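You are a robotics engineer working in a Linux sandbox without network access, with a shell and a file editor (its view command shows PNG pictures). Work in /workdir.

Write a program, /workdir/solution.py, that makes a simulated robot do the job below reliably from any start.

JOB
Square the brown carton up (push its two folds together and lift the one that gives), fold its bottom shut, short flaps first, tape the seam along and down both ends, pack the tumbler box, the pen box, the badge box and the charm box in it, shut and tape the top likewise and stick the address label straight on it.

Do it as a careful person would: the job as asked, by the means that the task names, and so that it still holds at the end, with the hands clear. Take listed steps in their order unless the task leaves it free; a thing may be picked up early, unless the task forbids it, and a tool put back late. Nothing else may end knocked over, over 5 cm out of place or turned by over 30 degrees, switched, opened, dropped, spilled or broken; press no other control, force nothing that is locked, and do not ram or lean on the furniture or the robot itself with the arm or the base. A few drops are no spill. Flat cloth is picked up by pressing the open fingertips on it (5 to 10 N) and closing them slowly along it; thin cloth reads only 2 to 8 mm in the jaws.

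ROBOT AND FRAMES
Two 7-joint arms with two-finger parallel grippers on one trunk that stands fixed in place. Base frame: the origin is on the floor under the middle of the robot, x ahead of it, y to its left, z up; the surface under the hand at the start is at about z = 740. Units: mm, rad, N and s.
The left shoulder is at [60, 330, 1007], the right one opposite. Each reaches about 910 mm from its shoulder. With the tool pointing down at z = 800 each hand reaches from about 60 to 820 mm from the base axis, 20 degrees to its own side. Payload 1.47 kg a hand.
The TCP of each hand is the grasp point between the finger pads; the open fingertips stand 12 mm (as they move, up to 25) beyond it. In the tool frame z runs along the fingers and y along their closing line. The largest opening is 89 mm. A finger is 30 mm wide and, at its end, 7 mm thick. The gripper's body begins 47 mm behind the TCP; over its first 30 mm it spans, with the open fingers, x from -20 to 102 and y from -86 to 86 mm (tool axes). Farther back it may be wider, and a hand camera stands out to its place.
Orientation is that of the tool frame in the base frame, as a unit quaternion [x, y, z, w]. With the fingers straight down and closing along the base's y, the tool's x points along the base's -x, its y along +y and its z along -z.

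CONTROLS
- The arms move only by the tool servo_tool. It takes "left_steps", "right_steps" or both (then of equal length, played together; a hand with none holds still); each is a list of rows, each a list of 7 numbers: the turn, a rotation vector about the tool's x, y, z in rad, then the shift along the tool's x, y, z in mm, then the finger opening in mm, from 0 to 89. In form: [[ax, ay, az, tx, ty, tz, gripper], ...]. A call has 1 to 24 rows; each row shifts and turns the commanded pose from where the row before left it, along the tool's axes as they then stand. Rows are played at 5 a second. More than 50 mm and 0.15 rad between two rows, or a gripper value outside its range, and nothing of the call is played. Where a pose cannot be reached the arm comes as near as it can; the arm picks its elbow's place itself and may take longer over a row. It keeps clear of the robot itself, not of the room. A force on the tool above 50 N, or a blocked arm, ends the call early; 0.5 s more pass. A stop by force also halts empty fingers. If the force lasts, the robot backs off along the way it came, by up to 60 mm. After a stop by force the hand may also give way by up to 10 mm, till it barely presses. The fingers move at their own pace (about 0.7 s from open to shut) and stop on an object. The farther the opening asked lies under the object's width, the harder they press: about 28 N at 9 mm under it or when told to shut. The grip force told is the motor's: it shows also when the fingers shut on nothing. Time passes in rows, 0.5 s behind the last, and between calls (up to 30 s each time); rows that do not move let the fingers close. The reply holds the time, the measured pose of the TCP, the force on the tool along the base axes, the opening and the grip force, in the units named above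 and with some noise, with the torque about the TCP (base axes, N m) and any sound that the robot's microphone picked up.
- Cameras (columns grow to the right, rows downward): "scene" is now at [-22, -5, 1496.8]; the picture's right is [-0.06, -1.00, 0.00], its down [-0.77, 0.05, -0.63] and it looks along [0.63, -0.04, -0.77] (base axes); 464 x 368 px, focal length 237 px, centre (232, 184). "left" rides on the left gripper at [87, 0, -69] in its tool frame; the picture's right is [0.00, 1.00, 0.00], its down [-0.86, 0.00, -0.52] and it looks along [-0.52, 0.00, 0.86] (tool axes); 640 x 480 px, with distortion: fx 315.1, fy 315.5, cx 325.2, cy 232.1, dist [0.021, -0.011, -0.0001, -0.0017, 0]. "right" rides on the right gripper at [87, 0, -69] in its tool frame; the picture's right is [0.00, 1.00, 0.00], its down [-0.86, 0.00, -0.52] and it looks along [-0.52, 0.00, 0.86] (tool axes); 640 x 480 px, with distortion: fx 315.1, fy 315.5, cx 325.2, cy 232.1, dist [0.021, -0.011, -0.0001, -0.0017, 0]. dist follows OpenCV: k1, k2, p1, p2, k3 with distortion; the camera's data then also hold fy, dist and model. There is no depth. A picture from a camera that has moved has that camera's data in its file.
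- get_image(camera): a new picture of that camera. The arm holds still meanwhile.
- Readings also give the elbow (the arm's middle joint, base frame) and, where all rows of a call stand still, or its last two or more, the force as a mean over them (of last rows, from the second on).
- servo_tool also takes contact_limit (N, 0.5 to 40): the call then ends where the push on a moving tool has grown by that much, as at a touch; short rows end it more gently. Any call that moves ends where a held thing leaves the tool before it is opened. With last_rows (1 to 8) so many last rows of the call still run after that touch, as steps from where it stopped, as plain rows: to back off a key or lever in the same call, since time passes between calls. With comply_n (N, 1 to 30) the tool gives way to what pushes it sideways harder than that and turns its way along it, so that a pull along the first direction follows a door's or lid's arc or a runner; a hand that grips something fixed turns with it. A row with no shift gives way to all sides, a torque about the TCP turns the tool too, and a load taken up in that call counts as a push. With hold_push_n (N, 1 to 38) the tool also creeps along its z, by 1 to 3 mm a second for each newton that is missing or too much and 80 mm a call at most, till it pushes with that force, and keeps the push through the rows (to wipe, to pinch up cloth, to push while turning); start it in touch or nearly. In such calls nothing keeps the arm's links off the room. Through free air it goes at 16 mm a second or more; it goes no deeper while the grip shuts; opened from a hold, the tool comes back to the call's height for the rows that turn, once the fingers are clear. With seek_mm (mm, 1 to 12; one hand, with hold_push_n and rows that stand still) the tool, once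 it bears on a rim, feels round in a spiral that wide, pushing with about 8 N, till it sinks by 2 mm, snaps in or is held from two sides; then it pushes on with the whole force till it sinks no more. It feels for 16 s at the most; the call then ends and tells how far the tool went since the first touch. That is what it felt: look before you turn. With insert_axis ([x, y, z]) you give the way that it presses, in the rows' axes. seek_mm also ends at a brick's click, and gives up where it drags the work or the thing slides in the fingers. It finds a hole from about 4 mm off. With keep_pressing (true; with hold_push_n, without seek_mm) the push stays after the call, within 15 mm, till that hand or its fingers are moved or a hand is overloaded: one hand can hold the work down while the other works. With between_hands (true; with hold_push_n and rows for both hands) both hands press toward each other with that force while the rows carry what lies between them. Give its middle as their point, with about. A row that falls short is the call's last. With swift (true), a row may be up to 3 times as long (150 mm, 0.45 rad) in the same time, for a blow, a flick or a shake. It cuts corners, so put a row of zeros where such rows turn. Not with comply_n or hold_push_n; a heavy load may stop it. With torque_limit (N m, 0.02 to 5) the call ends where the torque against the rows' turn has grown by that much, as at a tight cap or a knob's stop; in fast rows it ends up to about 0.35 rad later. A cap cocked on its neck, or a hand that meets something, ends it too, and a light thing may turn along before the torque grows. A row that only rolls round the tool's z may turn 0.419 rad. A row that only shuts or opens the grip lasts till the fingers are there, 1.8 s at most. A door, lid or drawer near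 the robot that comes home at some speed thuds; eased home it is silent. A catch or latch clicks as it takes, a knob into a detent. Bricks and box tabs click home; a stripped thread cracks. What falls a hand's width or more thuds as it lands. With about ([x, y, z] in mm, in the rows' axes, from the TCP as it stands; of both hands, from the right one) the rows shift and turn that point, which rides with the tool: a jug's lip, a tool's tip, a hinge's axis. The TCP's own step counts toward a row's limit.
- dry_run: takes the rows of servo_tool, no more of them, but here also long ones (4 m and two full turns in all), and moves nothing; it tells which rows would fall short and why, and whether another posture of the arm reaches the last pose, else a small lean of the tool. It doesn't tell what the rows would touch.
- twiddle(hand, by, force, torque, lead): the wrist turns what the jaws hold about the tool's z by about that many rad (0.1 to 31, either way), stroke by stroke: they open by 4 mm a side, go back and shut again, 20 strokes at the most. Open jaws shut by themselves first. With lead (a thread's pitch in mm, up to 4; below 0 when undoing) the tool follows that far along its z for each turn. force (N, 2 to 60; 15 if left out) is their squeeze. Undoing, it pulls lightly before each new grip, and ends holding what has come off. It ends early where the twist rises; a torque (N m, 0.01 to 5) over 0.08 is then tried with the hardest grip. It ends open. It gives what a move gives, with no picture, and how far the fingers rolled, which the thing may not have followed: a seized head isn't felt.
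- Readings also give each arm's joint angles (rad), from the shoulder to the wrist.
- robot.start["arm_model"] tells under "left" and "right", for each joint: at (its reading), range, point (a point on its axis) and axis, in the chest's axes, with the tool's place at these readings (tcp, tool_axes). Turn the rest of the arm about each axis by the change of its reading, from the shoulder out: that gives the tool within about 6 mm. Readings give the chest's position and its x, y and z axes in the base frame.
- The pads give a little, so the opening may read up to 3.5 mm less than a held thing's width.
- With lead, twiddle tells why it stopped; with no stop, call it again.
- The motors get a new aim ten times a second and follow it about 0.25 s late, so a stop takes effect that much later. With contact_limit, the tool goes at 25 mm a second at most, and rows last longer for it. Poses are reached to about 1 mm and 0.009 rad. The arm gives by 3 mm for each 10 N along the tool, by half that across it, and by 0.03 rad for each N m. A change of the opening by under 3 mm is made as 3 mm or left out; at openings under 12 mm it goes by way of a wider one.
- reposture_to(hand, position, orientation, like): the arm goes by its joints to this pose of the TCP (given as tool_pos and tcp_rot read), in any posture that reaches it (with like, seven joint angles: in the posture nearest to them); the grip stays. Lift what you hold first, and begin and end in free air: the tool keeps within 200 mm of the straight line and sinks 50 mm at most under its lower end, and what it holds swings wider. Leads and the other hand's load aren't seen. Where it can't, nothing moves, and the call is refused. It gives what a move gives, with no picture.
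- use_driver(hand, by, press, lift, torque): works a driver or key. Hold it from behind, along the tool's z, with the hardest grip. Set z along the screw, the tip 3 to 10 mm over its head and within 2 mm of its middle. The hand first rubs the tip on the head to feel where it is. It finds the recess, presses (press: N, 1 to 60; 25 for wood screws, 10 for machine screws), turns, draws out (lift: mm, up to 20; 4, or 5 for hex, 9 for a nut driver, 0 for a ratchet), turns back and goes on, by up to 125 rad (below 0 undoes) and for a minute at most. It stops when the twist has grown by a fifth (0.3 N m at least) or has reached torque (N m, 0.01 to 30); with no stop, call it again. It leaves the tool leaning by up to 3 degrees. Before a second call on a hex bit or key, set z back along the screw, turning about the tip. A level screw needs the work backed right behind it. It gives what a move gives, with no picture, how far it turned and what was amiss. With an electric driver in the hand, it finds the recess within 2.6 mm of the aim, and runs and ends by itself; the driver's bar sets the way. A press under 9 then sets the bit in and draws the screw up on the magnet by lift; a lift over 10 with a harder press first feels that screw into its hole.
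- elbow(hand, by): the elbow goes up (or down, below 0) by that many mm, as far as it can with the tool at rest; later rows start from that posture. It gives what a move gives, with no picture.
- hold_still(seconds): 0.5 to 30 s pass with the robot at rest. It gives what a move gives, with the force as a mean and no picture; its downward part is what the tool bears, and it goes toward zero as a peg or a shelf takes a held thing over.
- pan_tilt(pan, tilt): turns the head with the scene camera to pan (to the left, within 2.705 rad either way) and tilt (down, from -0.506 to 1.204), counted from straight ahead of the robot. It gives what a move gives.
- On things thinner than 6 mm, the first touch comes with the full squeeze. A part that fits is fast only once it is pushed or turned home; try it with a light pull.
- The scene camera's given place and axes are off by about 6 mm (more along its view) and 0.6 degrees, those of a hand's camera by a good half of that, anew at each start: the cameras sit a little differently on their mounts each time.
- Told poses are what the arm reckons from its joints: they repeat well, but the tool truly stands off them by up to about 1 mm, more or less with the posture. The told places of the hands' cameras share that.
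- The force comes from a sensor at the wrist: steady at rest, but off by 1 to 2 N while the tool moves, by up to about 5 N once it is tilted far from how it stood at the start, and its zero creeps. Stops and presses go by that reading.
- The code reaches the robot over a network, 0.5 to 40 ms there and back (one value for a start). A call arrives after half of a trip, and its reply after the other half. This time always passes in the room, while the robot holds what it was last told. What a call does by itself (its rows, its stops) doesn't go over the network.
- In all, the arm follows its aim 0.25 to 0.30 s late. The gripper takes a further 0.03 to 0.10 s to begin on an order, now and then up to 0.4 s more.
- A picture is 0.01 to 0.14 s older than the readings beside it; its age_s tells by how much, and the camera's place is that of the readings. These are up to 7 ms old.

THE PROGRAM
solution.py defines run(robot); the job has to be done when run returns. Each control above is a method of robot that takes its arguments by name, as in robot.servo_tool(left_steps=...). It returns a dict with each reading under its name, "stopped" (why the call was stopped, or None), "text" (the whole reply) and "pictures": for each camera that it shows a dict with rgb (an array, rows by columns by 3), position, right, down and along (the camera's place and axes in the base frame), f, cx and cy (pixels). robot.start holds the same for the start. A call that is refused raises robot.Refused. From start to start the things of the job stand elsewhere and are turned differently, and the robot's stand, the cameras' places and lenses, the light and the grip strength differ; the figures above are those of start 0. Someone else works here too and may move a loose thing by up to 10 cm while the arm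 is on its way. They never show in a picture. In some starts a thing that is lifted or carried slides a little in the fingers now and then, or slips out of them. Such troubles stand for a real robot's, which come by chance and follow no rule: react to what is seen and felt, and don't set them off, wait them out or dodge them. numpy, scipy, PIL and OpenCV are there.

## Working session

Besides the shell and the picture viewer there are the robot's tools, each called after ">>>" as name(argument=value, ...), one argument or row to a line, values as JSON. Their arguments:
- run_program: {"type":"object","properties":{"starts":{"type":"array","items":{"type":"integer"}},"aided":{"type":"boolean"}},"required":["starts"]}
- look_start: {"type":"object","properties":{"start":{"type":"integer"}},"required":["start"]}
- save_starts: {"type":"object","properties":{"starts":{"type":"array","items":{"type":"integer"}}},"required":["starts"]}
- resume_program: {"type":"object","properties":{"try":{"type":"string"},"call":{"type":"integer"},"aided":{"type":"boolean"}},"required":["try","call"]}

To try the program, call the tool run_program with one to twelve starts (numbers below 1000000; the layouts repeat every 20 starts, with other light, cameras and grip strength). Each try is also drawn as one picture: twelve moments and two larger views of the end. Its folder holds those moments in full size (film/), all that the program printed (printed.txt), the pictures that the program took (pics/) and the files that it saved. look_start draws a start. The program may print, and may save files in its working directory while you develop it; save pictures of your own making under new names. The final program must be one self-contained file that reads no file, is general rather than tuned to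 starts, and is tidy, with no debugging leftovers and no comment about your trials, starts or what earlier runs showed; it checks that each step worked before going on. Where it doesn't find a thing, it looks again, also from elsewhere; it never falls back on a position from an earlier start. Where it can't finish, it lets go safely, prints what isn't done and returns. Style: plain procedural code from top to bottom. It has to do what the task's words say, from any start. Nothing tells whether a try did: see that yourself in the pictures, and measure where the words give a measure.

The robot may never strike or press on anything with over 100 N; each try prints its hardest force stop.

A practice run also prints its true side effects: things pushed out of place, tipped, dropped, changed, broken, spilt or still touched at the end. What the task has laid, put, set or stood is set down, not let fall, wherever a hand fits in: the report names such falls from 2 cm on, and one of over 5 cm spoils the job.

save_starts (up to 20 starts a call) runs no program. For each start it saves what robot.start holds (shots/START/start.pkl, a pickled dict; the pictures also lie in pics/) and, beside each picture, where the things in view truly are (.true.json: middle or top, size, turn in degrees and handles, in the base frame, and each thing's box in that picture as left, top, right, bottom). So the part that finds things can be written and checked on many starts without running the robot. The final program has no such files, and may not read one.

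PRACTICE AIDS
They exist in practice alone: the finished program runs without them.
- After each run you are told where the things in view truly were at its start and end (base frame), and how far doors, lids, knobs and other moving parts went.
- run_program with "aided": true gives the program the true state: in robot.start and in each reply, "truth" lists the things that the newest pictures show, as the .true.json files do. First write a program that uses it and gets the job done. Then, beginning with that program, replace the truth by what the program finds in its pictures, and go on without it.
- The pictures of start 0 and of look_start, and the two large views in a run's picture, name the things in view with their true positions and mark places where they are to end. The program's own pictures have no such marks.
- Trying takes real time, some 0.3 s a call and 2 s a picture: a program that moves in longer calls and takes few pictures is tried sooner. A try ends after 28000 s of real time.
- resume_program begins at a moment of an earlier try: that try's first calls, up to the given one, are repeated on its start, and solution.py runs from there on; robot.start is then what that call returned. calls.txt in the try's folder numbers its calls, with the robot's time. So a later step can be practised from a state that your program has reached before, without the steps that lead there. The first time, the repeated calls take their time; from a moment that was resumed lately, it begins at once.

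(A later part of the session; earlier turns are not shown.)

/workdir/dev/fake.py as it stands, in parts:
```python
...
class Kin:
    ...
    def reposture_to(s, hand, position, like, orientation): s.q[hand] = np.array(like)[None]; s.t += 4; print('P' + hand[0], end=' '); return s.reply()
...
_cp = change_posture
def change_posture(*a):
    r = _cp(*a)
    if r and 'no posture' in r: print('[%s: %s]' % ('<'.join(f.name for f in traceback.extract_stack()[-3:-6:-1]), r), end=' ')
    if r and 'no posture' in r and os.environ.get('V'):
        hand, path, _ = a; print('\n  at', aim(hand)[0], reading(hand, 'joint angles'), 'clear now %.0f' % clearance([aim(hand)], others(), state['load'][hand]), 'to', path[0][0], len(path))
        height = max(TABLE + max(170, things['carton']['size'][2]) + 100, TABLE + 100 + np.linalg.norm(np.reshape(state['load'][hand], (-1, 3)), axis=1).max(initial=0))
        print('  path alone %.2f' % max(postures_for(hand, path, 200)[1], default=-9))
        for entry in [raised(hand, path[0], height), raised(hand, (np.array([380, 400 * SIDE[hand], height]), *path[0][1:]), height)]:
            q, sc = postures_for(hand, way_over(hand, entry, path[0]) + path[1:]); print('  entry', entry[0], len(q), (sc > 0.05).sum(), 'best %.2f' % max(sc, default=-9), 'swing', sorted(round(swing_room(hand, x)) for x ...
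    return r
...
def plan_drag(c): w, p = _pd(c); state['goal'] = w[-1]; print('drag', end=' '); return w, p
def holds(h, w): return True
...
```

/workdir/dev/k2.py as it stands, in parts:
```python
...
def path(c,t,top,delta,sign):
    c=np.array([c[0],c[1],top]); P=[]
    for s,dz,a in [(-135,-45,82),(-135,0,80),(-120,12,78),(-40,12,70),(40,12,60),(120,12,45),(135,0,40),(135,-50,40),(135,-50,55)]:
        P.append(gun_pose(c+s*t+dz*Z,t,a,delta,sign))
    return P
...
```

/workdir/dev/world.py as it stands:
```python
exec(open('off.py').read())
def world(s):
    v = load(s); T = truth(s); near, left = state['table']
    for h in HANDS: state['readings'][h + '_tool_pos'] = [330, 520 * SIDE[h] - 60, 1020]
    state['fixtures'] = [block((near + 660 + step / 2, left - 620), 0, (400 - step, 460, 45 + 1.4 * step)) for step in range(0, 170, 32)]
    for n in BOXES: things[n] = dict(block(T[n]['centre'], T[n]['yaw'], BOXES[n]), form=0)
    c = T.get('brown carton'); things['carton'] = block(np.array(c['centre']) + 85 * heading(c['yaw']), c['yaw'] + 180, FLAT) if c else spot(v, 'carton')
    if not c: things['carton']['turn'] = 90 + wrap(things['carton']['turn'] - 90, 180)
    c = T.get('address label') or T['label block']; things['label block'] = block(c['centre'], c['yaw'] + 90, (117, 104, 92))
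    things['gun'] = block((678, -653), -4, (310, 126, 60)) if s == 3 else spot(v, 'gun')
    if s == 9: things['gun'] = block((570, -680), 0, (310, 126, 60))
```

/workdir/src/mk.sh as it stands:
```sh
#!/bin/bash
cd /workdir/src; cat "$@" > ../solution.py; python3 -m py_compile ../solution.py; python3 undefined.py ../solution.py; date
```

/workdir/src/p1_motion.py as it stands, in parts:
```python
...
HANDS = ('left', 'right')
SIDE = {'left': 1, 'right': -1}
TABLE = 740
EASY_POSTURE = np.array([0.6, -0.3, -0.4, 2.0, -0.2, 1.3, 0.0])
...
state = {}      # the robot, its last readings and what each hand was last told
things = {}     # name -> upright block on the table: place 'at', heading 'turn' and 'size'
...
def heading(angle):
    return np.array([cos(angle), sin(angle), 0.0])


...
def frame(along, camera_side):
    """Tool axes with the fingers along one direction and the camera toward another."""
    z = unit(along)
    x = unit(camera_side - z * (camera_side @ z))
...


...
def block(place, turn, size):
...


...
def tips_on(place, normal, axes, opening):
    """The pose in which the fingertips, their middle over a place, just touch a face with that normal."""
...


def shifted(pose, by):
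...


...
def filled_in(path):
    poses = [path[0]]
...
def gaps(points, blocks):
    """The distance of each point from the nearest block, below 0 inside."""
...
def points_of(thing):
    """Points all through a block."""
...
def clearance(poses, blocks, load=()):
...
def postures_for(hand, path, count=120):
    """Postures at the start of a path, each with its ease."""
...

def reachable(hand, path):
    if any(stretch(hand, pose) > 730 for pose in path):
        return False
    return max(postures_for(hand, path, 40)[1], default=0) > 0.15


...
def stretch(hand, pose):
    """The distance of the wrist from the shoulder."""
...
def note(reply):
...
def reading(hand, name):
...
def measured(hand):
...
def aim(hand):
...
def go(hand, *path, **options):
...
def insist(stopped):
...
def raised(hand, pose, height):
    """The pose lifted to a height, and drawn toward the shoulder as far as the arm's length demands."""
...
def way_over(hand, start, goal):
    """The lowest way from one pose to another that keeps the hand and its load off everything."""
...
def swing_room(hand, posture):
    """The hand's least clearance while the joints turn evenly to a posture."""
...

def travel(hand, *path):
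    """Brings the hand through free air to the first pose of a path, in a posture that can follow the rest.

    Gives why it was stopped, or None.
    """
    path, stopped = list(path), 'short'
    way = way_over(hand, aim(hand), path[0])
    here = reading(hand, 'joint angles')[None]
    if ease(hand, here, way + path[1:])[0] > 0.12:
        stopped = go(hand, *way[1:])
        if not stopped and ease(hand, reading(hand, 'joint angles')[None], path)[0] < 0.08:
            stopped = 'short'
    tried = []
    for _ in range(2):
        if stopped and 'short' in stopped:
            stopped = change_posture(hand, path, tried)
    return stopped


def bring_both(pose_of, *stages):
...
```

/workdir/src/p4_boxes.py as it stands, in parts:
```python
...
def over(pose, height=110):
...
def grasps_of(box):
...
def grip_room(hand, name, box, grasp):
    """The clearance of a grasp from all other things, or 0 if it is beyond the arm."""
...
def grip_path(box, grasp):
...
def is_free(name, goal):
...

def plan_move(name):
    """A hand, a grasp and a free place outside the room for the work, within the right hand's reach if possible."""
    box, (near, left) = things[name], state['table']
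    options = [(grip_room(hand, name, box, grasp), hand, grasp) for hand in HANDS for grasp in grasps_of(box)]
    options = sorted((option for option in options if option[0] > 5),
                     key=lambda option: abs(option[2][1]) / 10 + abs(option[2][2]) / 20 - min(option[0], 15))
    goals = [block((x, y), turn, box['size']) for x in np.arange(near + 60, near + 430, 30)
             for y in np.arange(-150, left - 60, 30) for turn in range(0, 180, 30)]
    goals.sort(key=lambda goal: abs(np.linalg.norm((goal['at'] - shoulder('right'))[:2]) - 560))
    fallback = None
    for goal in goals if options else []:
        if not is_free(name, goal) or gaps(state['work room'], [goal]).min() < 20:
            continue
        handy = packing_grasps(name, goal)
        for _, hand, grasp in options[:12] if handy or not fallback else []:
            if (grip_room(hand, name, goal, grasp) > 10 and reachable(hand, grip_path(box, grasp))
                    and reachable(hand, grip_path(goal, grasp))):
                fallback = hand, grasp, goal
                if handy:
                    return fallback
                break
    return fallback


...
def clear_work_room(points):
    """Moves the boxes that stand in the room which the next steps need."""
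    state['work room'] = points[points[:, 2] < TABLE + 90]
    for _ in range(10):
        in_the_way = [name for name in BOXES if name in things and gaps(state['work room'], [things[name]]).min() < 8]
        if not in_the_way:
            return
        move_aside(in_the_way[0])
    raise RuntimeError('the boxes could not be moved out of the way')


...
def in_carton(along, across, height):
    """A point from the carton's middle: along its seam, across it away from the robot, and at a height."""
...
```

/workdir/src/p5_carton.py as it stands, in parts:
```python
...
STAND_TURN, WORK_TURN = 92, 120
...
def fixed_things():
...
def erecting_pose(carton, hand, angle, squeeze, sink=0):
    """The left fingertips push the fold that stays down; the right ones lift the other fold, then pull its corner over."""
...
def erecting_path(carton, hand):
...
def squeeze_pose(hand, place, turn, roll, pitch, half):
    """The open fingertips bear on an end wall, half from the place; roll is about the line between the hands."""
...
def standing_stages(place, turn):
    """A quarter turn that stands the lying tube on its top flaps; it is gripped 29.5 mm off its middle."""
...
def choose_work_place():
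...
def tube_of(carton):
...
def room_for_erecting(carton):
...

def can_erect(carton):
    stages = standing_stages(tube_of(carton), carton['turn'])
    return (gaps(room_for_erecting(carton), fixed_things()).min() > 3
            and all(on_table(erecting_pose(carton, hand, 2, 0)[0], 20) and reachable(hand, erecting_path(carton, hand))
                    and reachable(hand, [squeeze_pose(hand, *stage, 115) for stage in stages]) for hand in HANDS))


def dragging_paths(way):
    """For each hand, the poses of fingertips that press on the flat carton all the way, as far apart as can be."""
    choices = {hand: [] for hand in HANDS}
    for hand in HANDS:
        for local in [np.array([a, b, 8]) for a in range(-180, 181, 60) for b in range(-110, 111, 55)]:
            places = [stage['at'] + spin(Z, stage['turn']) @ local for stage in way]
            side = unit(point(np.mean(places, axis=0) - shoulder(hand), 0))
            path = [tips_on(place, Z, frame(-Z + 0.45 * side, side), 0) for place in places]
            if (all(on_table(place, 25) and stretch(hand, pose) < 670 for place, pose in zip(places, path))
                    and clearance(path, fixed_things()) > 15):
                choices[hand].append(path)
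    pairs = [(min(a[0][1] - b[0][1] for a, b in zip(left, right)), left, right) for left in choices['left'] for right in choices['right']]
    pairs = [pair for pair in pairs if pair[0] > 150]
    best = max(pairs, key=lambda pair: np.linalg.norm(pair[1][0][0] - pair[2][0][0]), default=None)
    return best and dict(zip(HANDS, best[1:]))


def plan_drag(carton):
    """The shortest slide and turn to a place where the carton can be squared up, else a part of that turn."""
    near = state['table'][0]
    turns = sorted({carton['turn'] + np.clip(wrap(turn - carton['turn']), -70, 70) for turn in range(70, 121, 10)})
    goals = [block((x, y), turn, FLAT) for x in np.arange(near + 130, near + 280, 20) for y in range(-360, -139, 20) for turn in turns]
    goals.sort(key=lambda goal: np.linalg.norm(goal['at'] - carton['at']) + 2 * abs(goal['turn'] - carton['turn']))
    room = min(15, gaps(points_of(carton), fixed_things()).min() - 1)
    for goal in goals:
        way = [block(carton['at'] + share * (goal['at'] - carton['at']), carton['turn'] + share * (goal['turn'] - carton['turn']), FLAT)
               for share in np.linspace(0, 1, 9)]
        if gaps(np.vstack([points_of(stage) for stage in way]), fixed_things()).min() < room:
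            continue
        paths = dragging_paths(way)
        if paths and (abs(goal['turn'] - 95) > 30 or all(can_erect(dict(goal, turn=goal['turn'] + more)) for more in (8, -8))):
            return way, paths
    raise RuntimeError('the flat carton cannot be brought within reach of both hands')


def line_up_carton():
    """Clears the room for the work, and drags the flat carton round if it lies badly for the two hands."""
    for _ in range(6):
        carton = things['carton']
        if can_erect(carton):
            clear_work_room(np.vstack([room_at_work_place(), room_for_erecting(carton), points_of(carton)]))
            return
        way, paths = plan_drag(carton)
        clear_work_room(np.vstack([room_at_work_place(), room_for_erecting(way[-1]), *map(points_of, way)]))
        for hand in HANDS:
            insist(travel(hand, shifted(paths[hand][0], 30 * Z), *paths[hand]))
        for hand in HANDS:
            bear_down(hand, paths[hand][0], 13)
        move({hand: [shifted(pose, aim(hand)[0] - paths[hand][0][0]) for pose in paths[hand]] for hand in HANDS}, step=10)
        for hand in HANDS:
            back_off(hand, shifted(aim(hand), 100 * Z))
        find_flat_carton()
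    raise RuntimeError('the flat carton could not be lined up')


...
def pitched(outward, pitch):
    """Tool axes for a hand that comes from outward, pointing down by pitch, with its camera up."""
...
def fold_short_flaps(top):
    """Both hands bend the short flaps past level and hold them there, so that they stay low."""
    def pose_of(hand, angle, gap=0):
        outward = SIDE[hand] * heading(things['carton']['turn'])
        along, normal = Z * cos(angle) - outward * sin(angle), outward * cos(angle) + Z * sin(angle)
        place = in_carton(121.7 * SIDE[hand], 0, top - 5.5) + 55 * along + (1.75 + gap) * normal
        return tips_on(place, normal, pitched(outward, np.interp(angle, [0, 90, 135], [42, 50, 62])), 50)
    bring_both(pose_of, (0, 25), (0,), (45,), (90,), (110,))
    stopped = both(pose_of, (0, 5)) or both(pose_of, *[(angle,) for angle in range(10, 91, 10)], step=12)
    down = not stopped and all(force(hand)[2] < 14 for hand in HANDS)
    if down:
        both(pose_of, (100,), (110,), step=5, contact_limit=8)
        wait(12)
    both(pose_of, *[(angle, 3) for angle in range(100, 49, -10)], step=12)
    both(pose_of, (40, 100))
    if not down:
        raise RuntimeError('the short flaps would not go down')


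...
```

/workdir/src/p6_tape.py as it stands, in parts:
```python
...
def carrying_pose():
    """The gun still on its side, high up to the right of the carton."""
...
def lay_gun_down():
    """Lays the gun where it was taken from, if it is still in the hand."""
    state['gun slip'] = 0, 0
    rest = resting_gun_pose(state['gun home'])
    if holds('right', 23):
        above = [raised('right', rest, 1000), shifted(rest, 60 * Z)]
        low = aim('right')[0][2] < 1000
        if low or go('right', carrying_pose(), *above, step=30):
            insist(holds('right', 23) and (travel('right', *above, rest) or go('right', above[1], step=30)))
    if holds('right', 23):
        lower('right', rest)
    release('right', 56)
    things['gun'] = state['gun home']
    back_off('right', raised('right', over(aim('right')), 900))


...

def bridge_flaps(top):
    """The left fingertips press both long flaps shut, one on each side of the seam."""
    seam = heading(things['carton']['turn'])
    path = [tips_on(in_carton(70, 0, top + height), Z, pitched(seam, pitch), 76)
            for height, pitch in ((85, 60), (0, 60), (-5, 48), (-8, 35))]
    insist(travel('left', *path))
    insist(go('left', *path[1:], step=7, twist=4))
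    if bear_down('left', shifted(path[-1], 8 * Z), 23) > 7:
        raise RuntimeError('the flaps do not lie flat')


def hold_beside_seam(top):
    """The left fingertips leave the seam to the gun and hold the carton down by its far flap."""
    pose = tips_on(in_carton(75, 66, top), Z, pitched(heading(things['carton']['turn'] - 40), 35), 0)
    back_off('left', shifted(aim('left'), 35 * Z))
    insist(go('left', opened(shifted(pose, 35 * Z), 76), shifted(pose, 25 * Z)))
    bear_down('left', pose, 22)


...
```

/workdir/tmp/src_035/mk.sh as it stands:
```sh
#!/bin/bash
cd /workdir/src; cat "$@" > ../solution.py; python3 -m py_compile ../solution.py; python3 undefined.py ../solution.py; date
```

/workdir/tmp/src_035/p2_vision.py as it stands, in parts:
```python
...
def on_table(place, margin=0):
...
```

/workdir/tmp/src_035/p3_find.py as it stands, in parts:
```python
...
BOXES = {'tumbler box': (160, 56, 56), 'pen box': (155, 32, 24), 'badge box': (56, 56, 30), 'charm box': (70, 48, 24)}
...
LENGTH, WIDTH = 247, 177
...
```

```bash
cd /workdir/src; python3 - <<'E'
def sub(f, a, b):
    s = open(f).read(); assert s.count(a) == 1, (f, a, s.count(a)); open(f, 'w').write(s.replace(a, b))
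s = open('p1_motion.py').read()
a, b = s.index('def change_posture('), s.index('def travel(')
s = s[:a] + '''def swing_to(hand, path, tried):
    """Turns the arm by its joints to the start of a path, into a posture not yet tried that can follow the rest."""
    room = min(35, swing_room(hand, reading(hand, 'joint angles')) - 3)
    postures, scores = postures_for(hand, path)
    costs = (0.03 * abs(postures - reading(hand, 'joint angles')).sum(1) + 0.05 * abs(postures - EASY_POSTURE)[:, :4].sum(1)
             - scores)
    refused = []
    for posture in [postures[index] for index in np.argsort(costs) if scores[index] > 0.05]:
        if any(abs(posture - other).max() < 0.5 for other in tried + refused) or swing_room(hand, posture) < room:
            continue
        try:
            note(state['robot'].reposture_to(hand=hand, position=path[0][0].tolist(), like=posture.tolist(),
                                             orientation=Rotation.from_matrix(path[0][1]).as_quat().tolist()))
        except state['robot'].Refused:
            refused.append(posture)
            continue
        tried.append(posture)
        state['aim'][hand] = measured(hand)
        return True
    return False


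def change_posture(hand, path, tried):
    """High above the table, swings the arm into a posture from which it can follow the path, and goes to its start."""
    reach_of_load = np.linalg.norm(np.reshape(state['load'][hand], (-1, 3)), axis=1).max(initial=0)
    height = TABLE + 100 + max(170, things['carton']['size'][2] if 'carton' in things else 0, reach_of_load)
    if aim(hand)[0][2] < height - 30:
        go(hand, raised(hand, aim(hand), height))
    home = (np.array([380, 400 * SIDE[hand], height]), *path[0][1:])
    places = [home, path[0]] if reach_of_load else [path[0], home]
    for toward in (0, 90, -90):
        for entry in [raised(hand, pose, height + more) for more in (0, 150) for pose in places]:
            way = way_over(hand, entry, path[0])
            if swing_to(hand, way + path[1:], tried):
                return go(hand, *way)
        swing_to(hand, [(home[0] + 130 * Z, frame(X - Z, heading(toward)), 89)], [])
    return 'the %s arm has no posture for its next move' % hand


''' + s[b:]
open('p1_motion.py', 'w').write(s)
sub('p5_carton.py', "stretch(hand, pose) < 670 for place, pose", "320 < stretch(hand, pose) < 670 for place, pose")
sub('p5_carton.py', "bring_both(pose_of, (0, 25), (0,), (45,), (90,), (110,))", "bring_both(pose_of, (0, 25), (0,), (45,), (90,), (110,), (50,), (40, 100))")
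sub('p6_tape.py', '''    if holds('right', 23):
        above = [raised('right', rest, 1000), shifted(rest, 60 * Z)]
        low = aim('right')[0][2] < 1000
        if low or go('right', carrying_pose(), *above, step=30):
            insist(holds('right', 23) and (travel('right', *above, rest) or go('right', above[1], step=30)))
''', '''    if holds('right', 23):
        above = [raised('right', rest, 1000), shifted(rest, 60 * Z)]
        stopped = travel('right', *above, rest, over(rest)) or go('right', above[1], step=30)
        insist(holds('right', 23) and stopped)
''')
sub('p6_tape.py', '''    insist(travel('left', *path))
    insist(go('left', *path[1:], step=7, twist=4))
''', '''    insist(travel('left', *path, holding_pose(top), shifted(holding_pose(top), 120 * Z)))
    insist(go('left', *path[1:], step=7, twist=4))
''')
sub('p6_tape.py', '''def bridge_flaps(top):''', '''def holding_pose(top):
    return tips_on(in_carton(75, 66, top), Z, pitched(heading(things['carton']['turn'] - 40), 35), 0)


def bridge_flaps(top):''')
sub('p6_tape.py', '''    pose = tips_on(in_carton(75, 66, top), Z, pitched(heading(things['carton']['turn'] - 40), 35), 0)
    back_off''', '''    pose = holding_pose(top)
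    back_off''')
E
cd ../dev; cat > all.sh <<'E'
#!/bin/bash
cd /workdir/dev; export OMP_NUM_THREADS=1; (python3 fake.py 0 1 2 3 4 5 6 7 8 9 > ../tmp/f0.txt 2>&1 &  python3 fake.py 10 11 12 13 14 15 16 17 18 19 > ../tmp/f1.txt 2>&1; wait); cat ../tmp/f0.txt ../tmp/f1.txt | sed 's/The carton is packed, taped and labelled./OK/; s/Not done.*//; s/the \(left\|right\) arm/\1/g; s/change_posture/cp/g' | grep -v "^   sim" | cut -c1-400
E
chmod +x all.sh; ./all.sh
```

```text
0: r:bad Pr Pl Pr Pr Pl l:tum r:tum r:pen r:bad r:cha Pr Pl Pl Pl Pl OK
1: Pl drag l:pen Pl Pl Pr Pl Pr Pr Pl Pr Pl Pl Pl l:tum r:tum Pl r:pen r:bad r:cha Pr Pl Pr Pr Pl Pl OK
2: Pl Pr Pr Pr Pl Pl Pr Pr Pl Pl l:tum Pl r:tum Pl l:pen r:pen r:bad r:cha r:cha Pr Pl Pl Pr Pr Pl Pl Pl Pl OK
3: Pr drag Pl Pr Pl Pr Pl Pl Pr l:tum Pl Pl r:tum l:pen Pl r:pen r:bad r:cha r:cha Pl Pr Pr Pl Pl OK
4: Pl Pr Pl Pr Pl Pr Pr Pl Pr r:tum l:pen Pl r:pen l:bad Pl Pl r:bad r:cha Pr Pl Pl Pl Pl OK
5: drag Pr drag Pl Pr drag drag drag drag Stopped: the flat carton could not be lined up. 
6: l:pen Pl Pl Pr Pl Pr [travel<fold_long_flaps<fold_flaps: right fell short] Pr Pl Pr Pl Pl l:tum r:tum r:pen r:bad l:cha r:cha Pr Pl Pr Pl Pl OK
7: Pr Pl Pr Pl l:tum Pl r:tum r:pen r:bad r:cha Pl Pr Pl Pl Pl OK
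8: l:pen Pr Pl Pl Pr [back_off<tape_seam<run: left fell short] [back_off<tape_seam<run: left fell short] [back_off<tape_seam<run: left fell short] Pl Pl l:tum r:tum Pl r:pen r:bad Pr r:cha Pr Pr Pl Pl Pl OK
9: Pr Pl Pr Pr Pl Pl Pr r:tum r:pen r:bad l:cha r:cha Pr Pr Pl Pl Pl Pl Pl OK
10: l:pen Pl Pl Pr Pl Pr Pr Pl Pl l:tum Pl r:tum r:pen r:bad r:cha Pr Pl Pl Pl Pl OK
11: Pl Pr Pl Pl Pl Pr Pl Pl l:tum Pl r:tum r:pen l:bad r:bad Pr r:cha Pl Pr Pl Pl Pl OK
12: Pr Pl Pr Pr Pl l:tum Pl Pl r:tum r:pen r:bad Stopped: the charm box cannot be reached or has no free place. 
13: l:tum r:pen Pl Pr Pr Pr Pl Pl Pr r:tum r:pen r:bad r:cha Pr Pl Pl Pl Pl Pl OK
14: Pl drag l:pen Pr Pl Pr Pr Pr [cp<cp<travel: right fell short] Pr Pr Pr Pl l:tum Pl r:tum r:pen r:bad l:cha Pl r:cha Pl Pl Pl Pl Pl OK
15: drag r:pen Pl Pr Pr Pl Pr Pr Pl Pl l:tum Pl r:tum r:pen r:bad r:cha Pr Pr Pl Pr Pl Pl Pl Pl Pl OK
16: l:bad Pl Pr Pl Pr Pl Pr Pr Pl Pr l:tum r:tum r:pen r:bad r:cha Pr r:cha Pl Pl Pl Pl OK
17: [cp<cp<travel: left fell short] Pl Pl Pr Pr Pr Pl Pr Pl r:tum r:pen r:bad l:cha r:cha Pl Pl Pr Pl Pl Pl OK
18: drag l:pen Pr Pl Pr Pl Pr Pl Pr [travel<fold_long_flaps<fold_flaps: right fell short] Pr Pl Pl Pr Pr Pl Pl l:tum Pl r:tum l:pen r:pen l:bad r:bad r:cha Pr Pl Pr Pl Pl Pl Pl OK
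19: Pl Pr Pr [cp<cp<travel: right fell short] Pr Pl Pr l:tum Pl r:tum l:pen r:pen r:bad l:cha r:cha Pl Pl Pr Pl Pr Pl OK
```

```bash
cd /workdir/dev; cat > g5.py <<'E'
exec(open('world.py').read())
def fmt(b): return '(%.0f,%.0f,%.0f)' % (*b['at'][:2], b['turn'])
world(5); choose_work_place(); c = things['carton']; print(state['table'], state['work place'], {n: fmt(t) for n, t in things.items()})
for k in range(3):
    st = standing_stages(tube_of(c), c['turn'])
    print(fmt(c), can_erect(c), gaps(room_for_erecting(c), fixed_things()).min(), [(on_table(erecting_pose(c, h, 2, 0)[0], 20), reachable(h, erecting_path(c, h)), reachable(h, [squeeze_pose(h, *x, 115) for x in st])) for h in HANDS])
    way, paths = plan_drag(c); c = things['carton'] = way[-1]
world(12); choose_work_place(); print(state['table'], state['work place'], {n: fmt(t) for n, t in things.items()})
things['carton'] = block(state['work place'], 120, (247, 177, 188))
for n in list(BOXES)[:3]: things.pop(n)
name='charm box'; box = things[name]
o = sorted([(round(grip_room(h, name, box, g)), h, g) for h in HANDS for g in grasps_of(box)], reverse=True)
print([(r, h, g, reachable(h, grip_path(box, g))) for r, h, g in o[:6]])
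E
python3 g5.py; python3 w3.py 5 12
```

```text
(np.float64(200.0), np.float64(460.0)) [ 480. -180.  740.] {'tumbler box': '(501,340,-20)', 'pen box': '(405,222,21)', 'badge box': '(619,63,91)', 'charm box': '(675,208,-177)', 'carton': '(415,-151,62)', 'label block': '(571,189,12)', 'gun': '(482,-451,35)'}
(415,-151,62) False 31.34342778526868 [(np.True_, np.True_, np.True_), (np.True_, np.True_, np.False_)]
(370,-140,80) False 32.11893668027094 [(np.True_, np.True_, np.False_), (np.True_, np.True_, np.True_)]
(370,-140,80) False 32.11893668027094 [(np.True_, np.True_, np.False_), (np.True_, np.True_, np.True_)]
(np.float64(256.0), np.float64(332.0)) [ 500. -230.  740.] {'tumbler box': '(545,240,-172)', 'pen box': '(418,-17,27)', 'badge box': '(517,133,150)', 'charm box': '(645,-147,-173)', 'carton': '(414,-348,84)', 'label block': '(667,34,-25)', 'gun': '(587,-643,6)'}
[(4, 'right', (90, -30, 0), np.True_), (4, 'left', (90, -30, 0), np.True_), (0, 'right', (180, 15, 0), np.True_), (0, 'right', (90, -42, 0), np.True_), (0, 'right', (0, -15, 0), np.False_), (0, 'right', (0, -30, 0), False)]
5 [ 480. -180.] min 31 at [519. 108. 814.] DRAG (415,-151,62) (370,-140,80) [[492.0, 14.0], [503.0, -206.0]] | [tum l (0, 0, 0)->(470,60,0)] [SLIDE bad l (584,43,91)] [cha l (180, 0, 0)->(350,150,0)] 5s
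12 [ 500. -230.] | [tum l (0, 0, 0)->(346,150,60)] ERR the charm box cannot be reached or has no free place 2s
```

```bash
cd /workdir/src; python3 - <<'E'
def sub(f, a, b):
    s = open(f).read(); assert s.count(a) == 1, (f, a, s.count(a)); open(f, 'w').write(s.replace(a, b))
sub('p1_motion.py', '''def reachable(hand, path):
    if any(stretch(hand, pose) > 730 for pose in path):
        return False
    return max(postures_for(hand, path, 40)[1], default=0) > 0.15
''', '''def reachable(hand, path, margin=0.15):
    if any(stretch(hand, pose) > 730 for pose in path):
        return False
    return max(postures_for(hand, path, 60)[1], default=0) > margin
''')
sub('p5_carton.py', '''def can_erect(carton):
    stages = standing_stages(tube_of(carton), carton['turn'])
    return (gaps(room_for_erecting(carton), fixed_things()).min() > 3
            and all(on_table(erecting_pose(carton, hand, 2, 0)[0], 20) and reachable(hand, erecting_path(carton, hand))
                    and reachable(hand, [squeeze_pose(hand, *stage, 115) for stage in stages]) for hand in HANDS))
''', '''def can_erect(carton, margin):
    stages = standing_stages(tube_of(carton), carton['turn'])
    return (gaps(room_for_erecting(carton), fixed_things()).min() > 3
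            and all(on_table(erecting_pose(carton, hand, 2, 0)[0], 20) and reachable(hand, erecting_path(carton, hand), margin)
                    and reachable(hand, [squeeze_pose(hand, *stage, 115) for stage in stages], margin) for hand in HANDS))
''')
sub('p5_carton.py', "all(can_erect(dict(goal, turn=goal['turn'] + more)) for more in (8, -8))", "all(can_erect(dict(goal, turn=goal['turn'] + more), 0.18) for more in (8, -8, 0))")
sub('p5_carton.py', '''    for _ in range(6):
        carton = things['carton']
        if can_erect(carton):''', '''    for drags in range(6):
        carton = things['carton']
        if can_erect(carton, 0.1 if drags else 0.15):''')
sub('p4_boxes.py', '''        if not is_free(name, goal) or gaps(state['work room'], [goal]).min() < 20:
''', '''        if not is_free(name, goal) or gaps(state['work room'], [goal]).min() < 20 or gap_to_work_place(goal) < 75:
''')
sub('p4_boxes.py', '''def plan_move(name):''', '''def standing_carton():
    return block(state['work place'], WORK_TURN, (LENGTH, WIDTH, 188))


def gap_to_work_place(box):
    return gaps(points_of(box), [standing_carton()]).min()


def hemmed_in(name):
    """Whether the carton, once it stands at the work place, would keep both hands from gripping a box."""
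    box = things[name]
    return gap_to_work_place(box) < 75 and not any(
        grip_room(hand, name, box, grasp) > 12 and clearance(filled_in(grip_path(box, grasp)), [standing_carton()]) > 12
        for hand in HANDS for grasp in grasps_of(box))


def plan_move(name):''')
sub('p4_boxes.py', '''        in_the_way = [name for name in BOXES if name in things and gaps(state['work room'], [things[name]]).min() < 8]
''', '''        in_the_way = [name for name in BOXES if gaps(state['work room'], [things[name]]).min() < 8 or hemmed_in(name)]
''')
E
../dev/all.sh
```

```text
0: r:bad Pr Pl Pr Pr Pl l:tum Pl Pl r:tum r:pen r:bad r:cha Pr Pl Pl Pl Pl Pl Pl OK
1: Pl drag l:pen Pl Pl Pr Pl Pr Pr Pl Pr Pl Pl Pl l:tum l:tum Pl l:tum l:tum l:tum l:tum l:tum Pl l:tum Stopped: the tumbler box could not be packed. 
2: Pl Pr Pr Pr Pl Pl Pr Pr Pl Pl l:tum Pl r:tum Pl l:pen r:pen r:bad r:cha r:cha Pr Pl Pl Pr Pr Pl Pl Pl Pl OK
3: Pr drag Pl Pr Pl Pr Pl Pl Pr l:tum Pl Pl r:tum l:pen Pl r:pen r:bad r:cha r:cha Pl Pr Pr Pl Pl OK
4: Pl Pr Pl Pr Pl Pr Pr Pl Pr r:tum l:pen Pl r:pen l:bad Pl Pl r:bad r:cha Pr Pl Pl Pl Pl OK
5: Stopped: the flat carton cannot be brought within reach of both hands. 
6: l:pen Pl Pl Pr Pl Pr [travel<fold_long_flaps<fold_flaps: right fell short] Pr Pl Pr Pl Pl l:tum Pl r:tum r:pen r:bad l:cha Pl r:cha Pl Pl Pr [cp<cp<travel: left fell short] Pl Pr Pl OK
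7: Pr Pl Pr Pl l:tum Pl r:tum r:pen r:bad r:cha Pl Pr Pl Pl Pl OK
8: l:pen Pr Pl Pl Pr [back_off<tape_seam<run: left fell short] [back_off<tape_seam<run: left fell short] [back_off<tape_seam<run: left fell short] Pl Pl l:tum r:tum Pl r:pen r:bad Pr r:cha Pr Pr Pl Pl Pl OK
9: Pr Pl Pr Pr Pl Pl Pr r:tum r:pen r:bad l:cha r:cha Pr Pr Pl Pl Pl Pl Pl OK
10: l:pen Pl Pl Pr Pl Pr Pr Pl Pl l:tum r:tum r:pen r:bad r:cha Pr Pl Pl Pl OK
11: Pl Pr Pl Pl Pl Pr Pl Pl l:tum Pl r:tum r:pen l:bad r:bad Pr r:cha Pl Pr Pl Pl Pl OK
12: Pr r:cha Pr Pr Pl Pr Pl Pl Pr Pr Pl l:tum Pl Pl r:tum r:pen r:bad r:cha Pl [cp<cp<travel: left fell short] Pl Pl OK
13: l:tum Pl Pl r:pen Pl Pl Pl Pr Pl Pr Pl r:tum r:pen r:bad r:cha Pr Pr Pl Pl Pl Pl Pl OK
14: Pl drag l:pen Pr Pl Pr Pr Pr [cp<cp<travel: right fell short] Pr Pr Pr Pl l:tum Pl r:tum r:pen r:bad l:cha Pl r:cha Pl Pl Pl Pl Pl OK
15: drag r:pen Pl Pl Pr Pr Pr Pl Pr Pr Pl Pl l:tum Pl r:tum r:pen r:bad r:cha Pr Pr Pl Pr Pl Pl Pl Pl Pl OK
16: l:bad Pl Pr Pl Pr Pl Pr Pr Pl Pr l:tum r:tum r:pen r:bad r:cha Pr r:cha Pl Pl Pl Pl OK
17: [cp<cp<travel: left fell short] Pl Pl Pr Pr Pr Pl Pr Pl r:tum r:pen r:bad l:cha r:cha Pl Pl Pr Pl Pl Pl OK
18: drag l:pen Pr Pl Pr Pl Pr Pl Pr [travel<fold_long_flaps<fold_flaps: right fell short] Pr Pl Pl Pr Pr Pl Pl l:tum Pl r:tum l:pen Pl r:pen l:bad Pl r:bad r:cha Pr Pl Pr Pl OK
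19: Pl Pr Pr [cp<cp<travel: right fell short] Pr Pl Pr l:tum l:tum l:tum l:tum l:tum l:tum l:tum l:tum Stopped: the tumbler box could not be packed. 
```

```bash
cd /workdir/src; python3 - <<'E'
def sub(f, a, b):
    s = open(f).read(); assert s.count(a) == 1, (f, a, s.count(a)); open(f, 'w').write(s.replace(a, b))
s = open('p4_boxes.py').read()
a, b = s.index('def standing_carton('), s.index('def plan_move(')
s = s[:a] + '''def hemmed_in(name, box):
    """Whether the carton, once it stands at the work place, would keep both hands from gripping a box."""
    carton = [block(state['work place'], WORK_TURN, (LENGTH, WIDTH, 188))]
    return gaps(points_of(box), carton).min() < 75 and not any(
        grip_room(hand, name, box, grasp) > 10 and clearance(filled_in(grip_path(box, grasp)), carton) > 10
        for hand in HANDS for grasp in grasps_of(box))


''' + s[b:]
open('p4_boxes.py', 'w').write(s)
sub('p4_boxes.py', "gap_to_work_place(goal) < 75:", "hemmed_in(name, goal):")
sub('p4_boxes.py', "or hemmed_in(name)]", "or hemmed_in(name, things[name])]")
sub('p5_carton.py', "    for goal in goals:\n        way", "    for margin, goal in itertools.product((0.15, 0.1), goals):\n        way")
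sub('p5_carton.py', "+ more), 0.18) for", "+ more), margin) for")
sub('p5_carton.py', "0.1 if drags else 0.15", "0.08 if drags else 0.15")
E
../dev/all.sh | grep -v "OK$"; grep -h cpu ../tmp/f[01].txt | awk '{printf "%s ",$4}'; grep -A1 "^5:" ../tmp/f0.txt
```

```text
15 27 16 25 15 20 16 15 15 14 16 15 16 15 25 17 16 14 26 15 5: drag Pr Pl Pr Pr Pr Pl l:tum r:tum r:pen r:bad l:cha Pl r:cha Pl Pr Pl Pl Pl Pl The carton is packed, taped and labelled.
   sim 891 cpu 20
```

```bash
cd /workdir/src; ./mk.sh p[1-8]_*.py d0_debug.py
```

```text
undefined Spy line 1721
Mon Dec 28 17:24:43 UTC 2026
```

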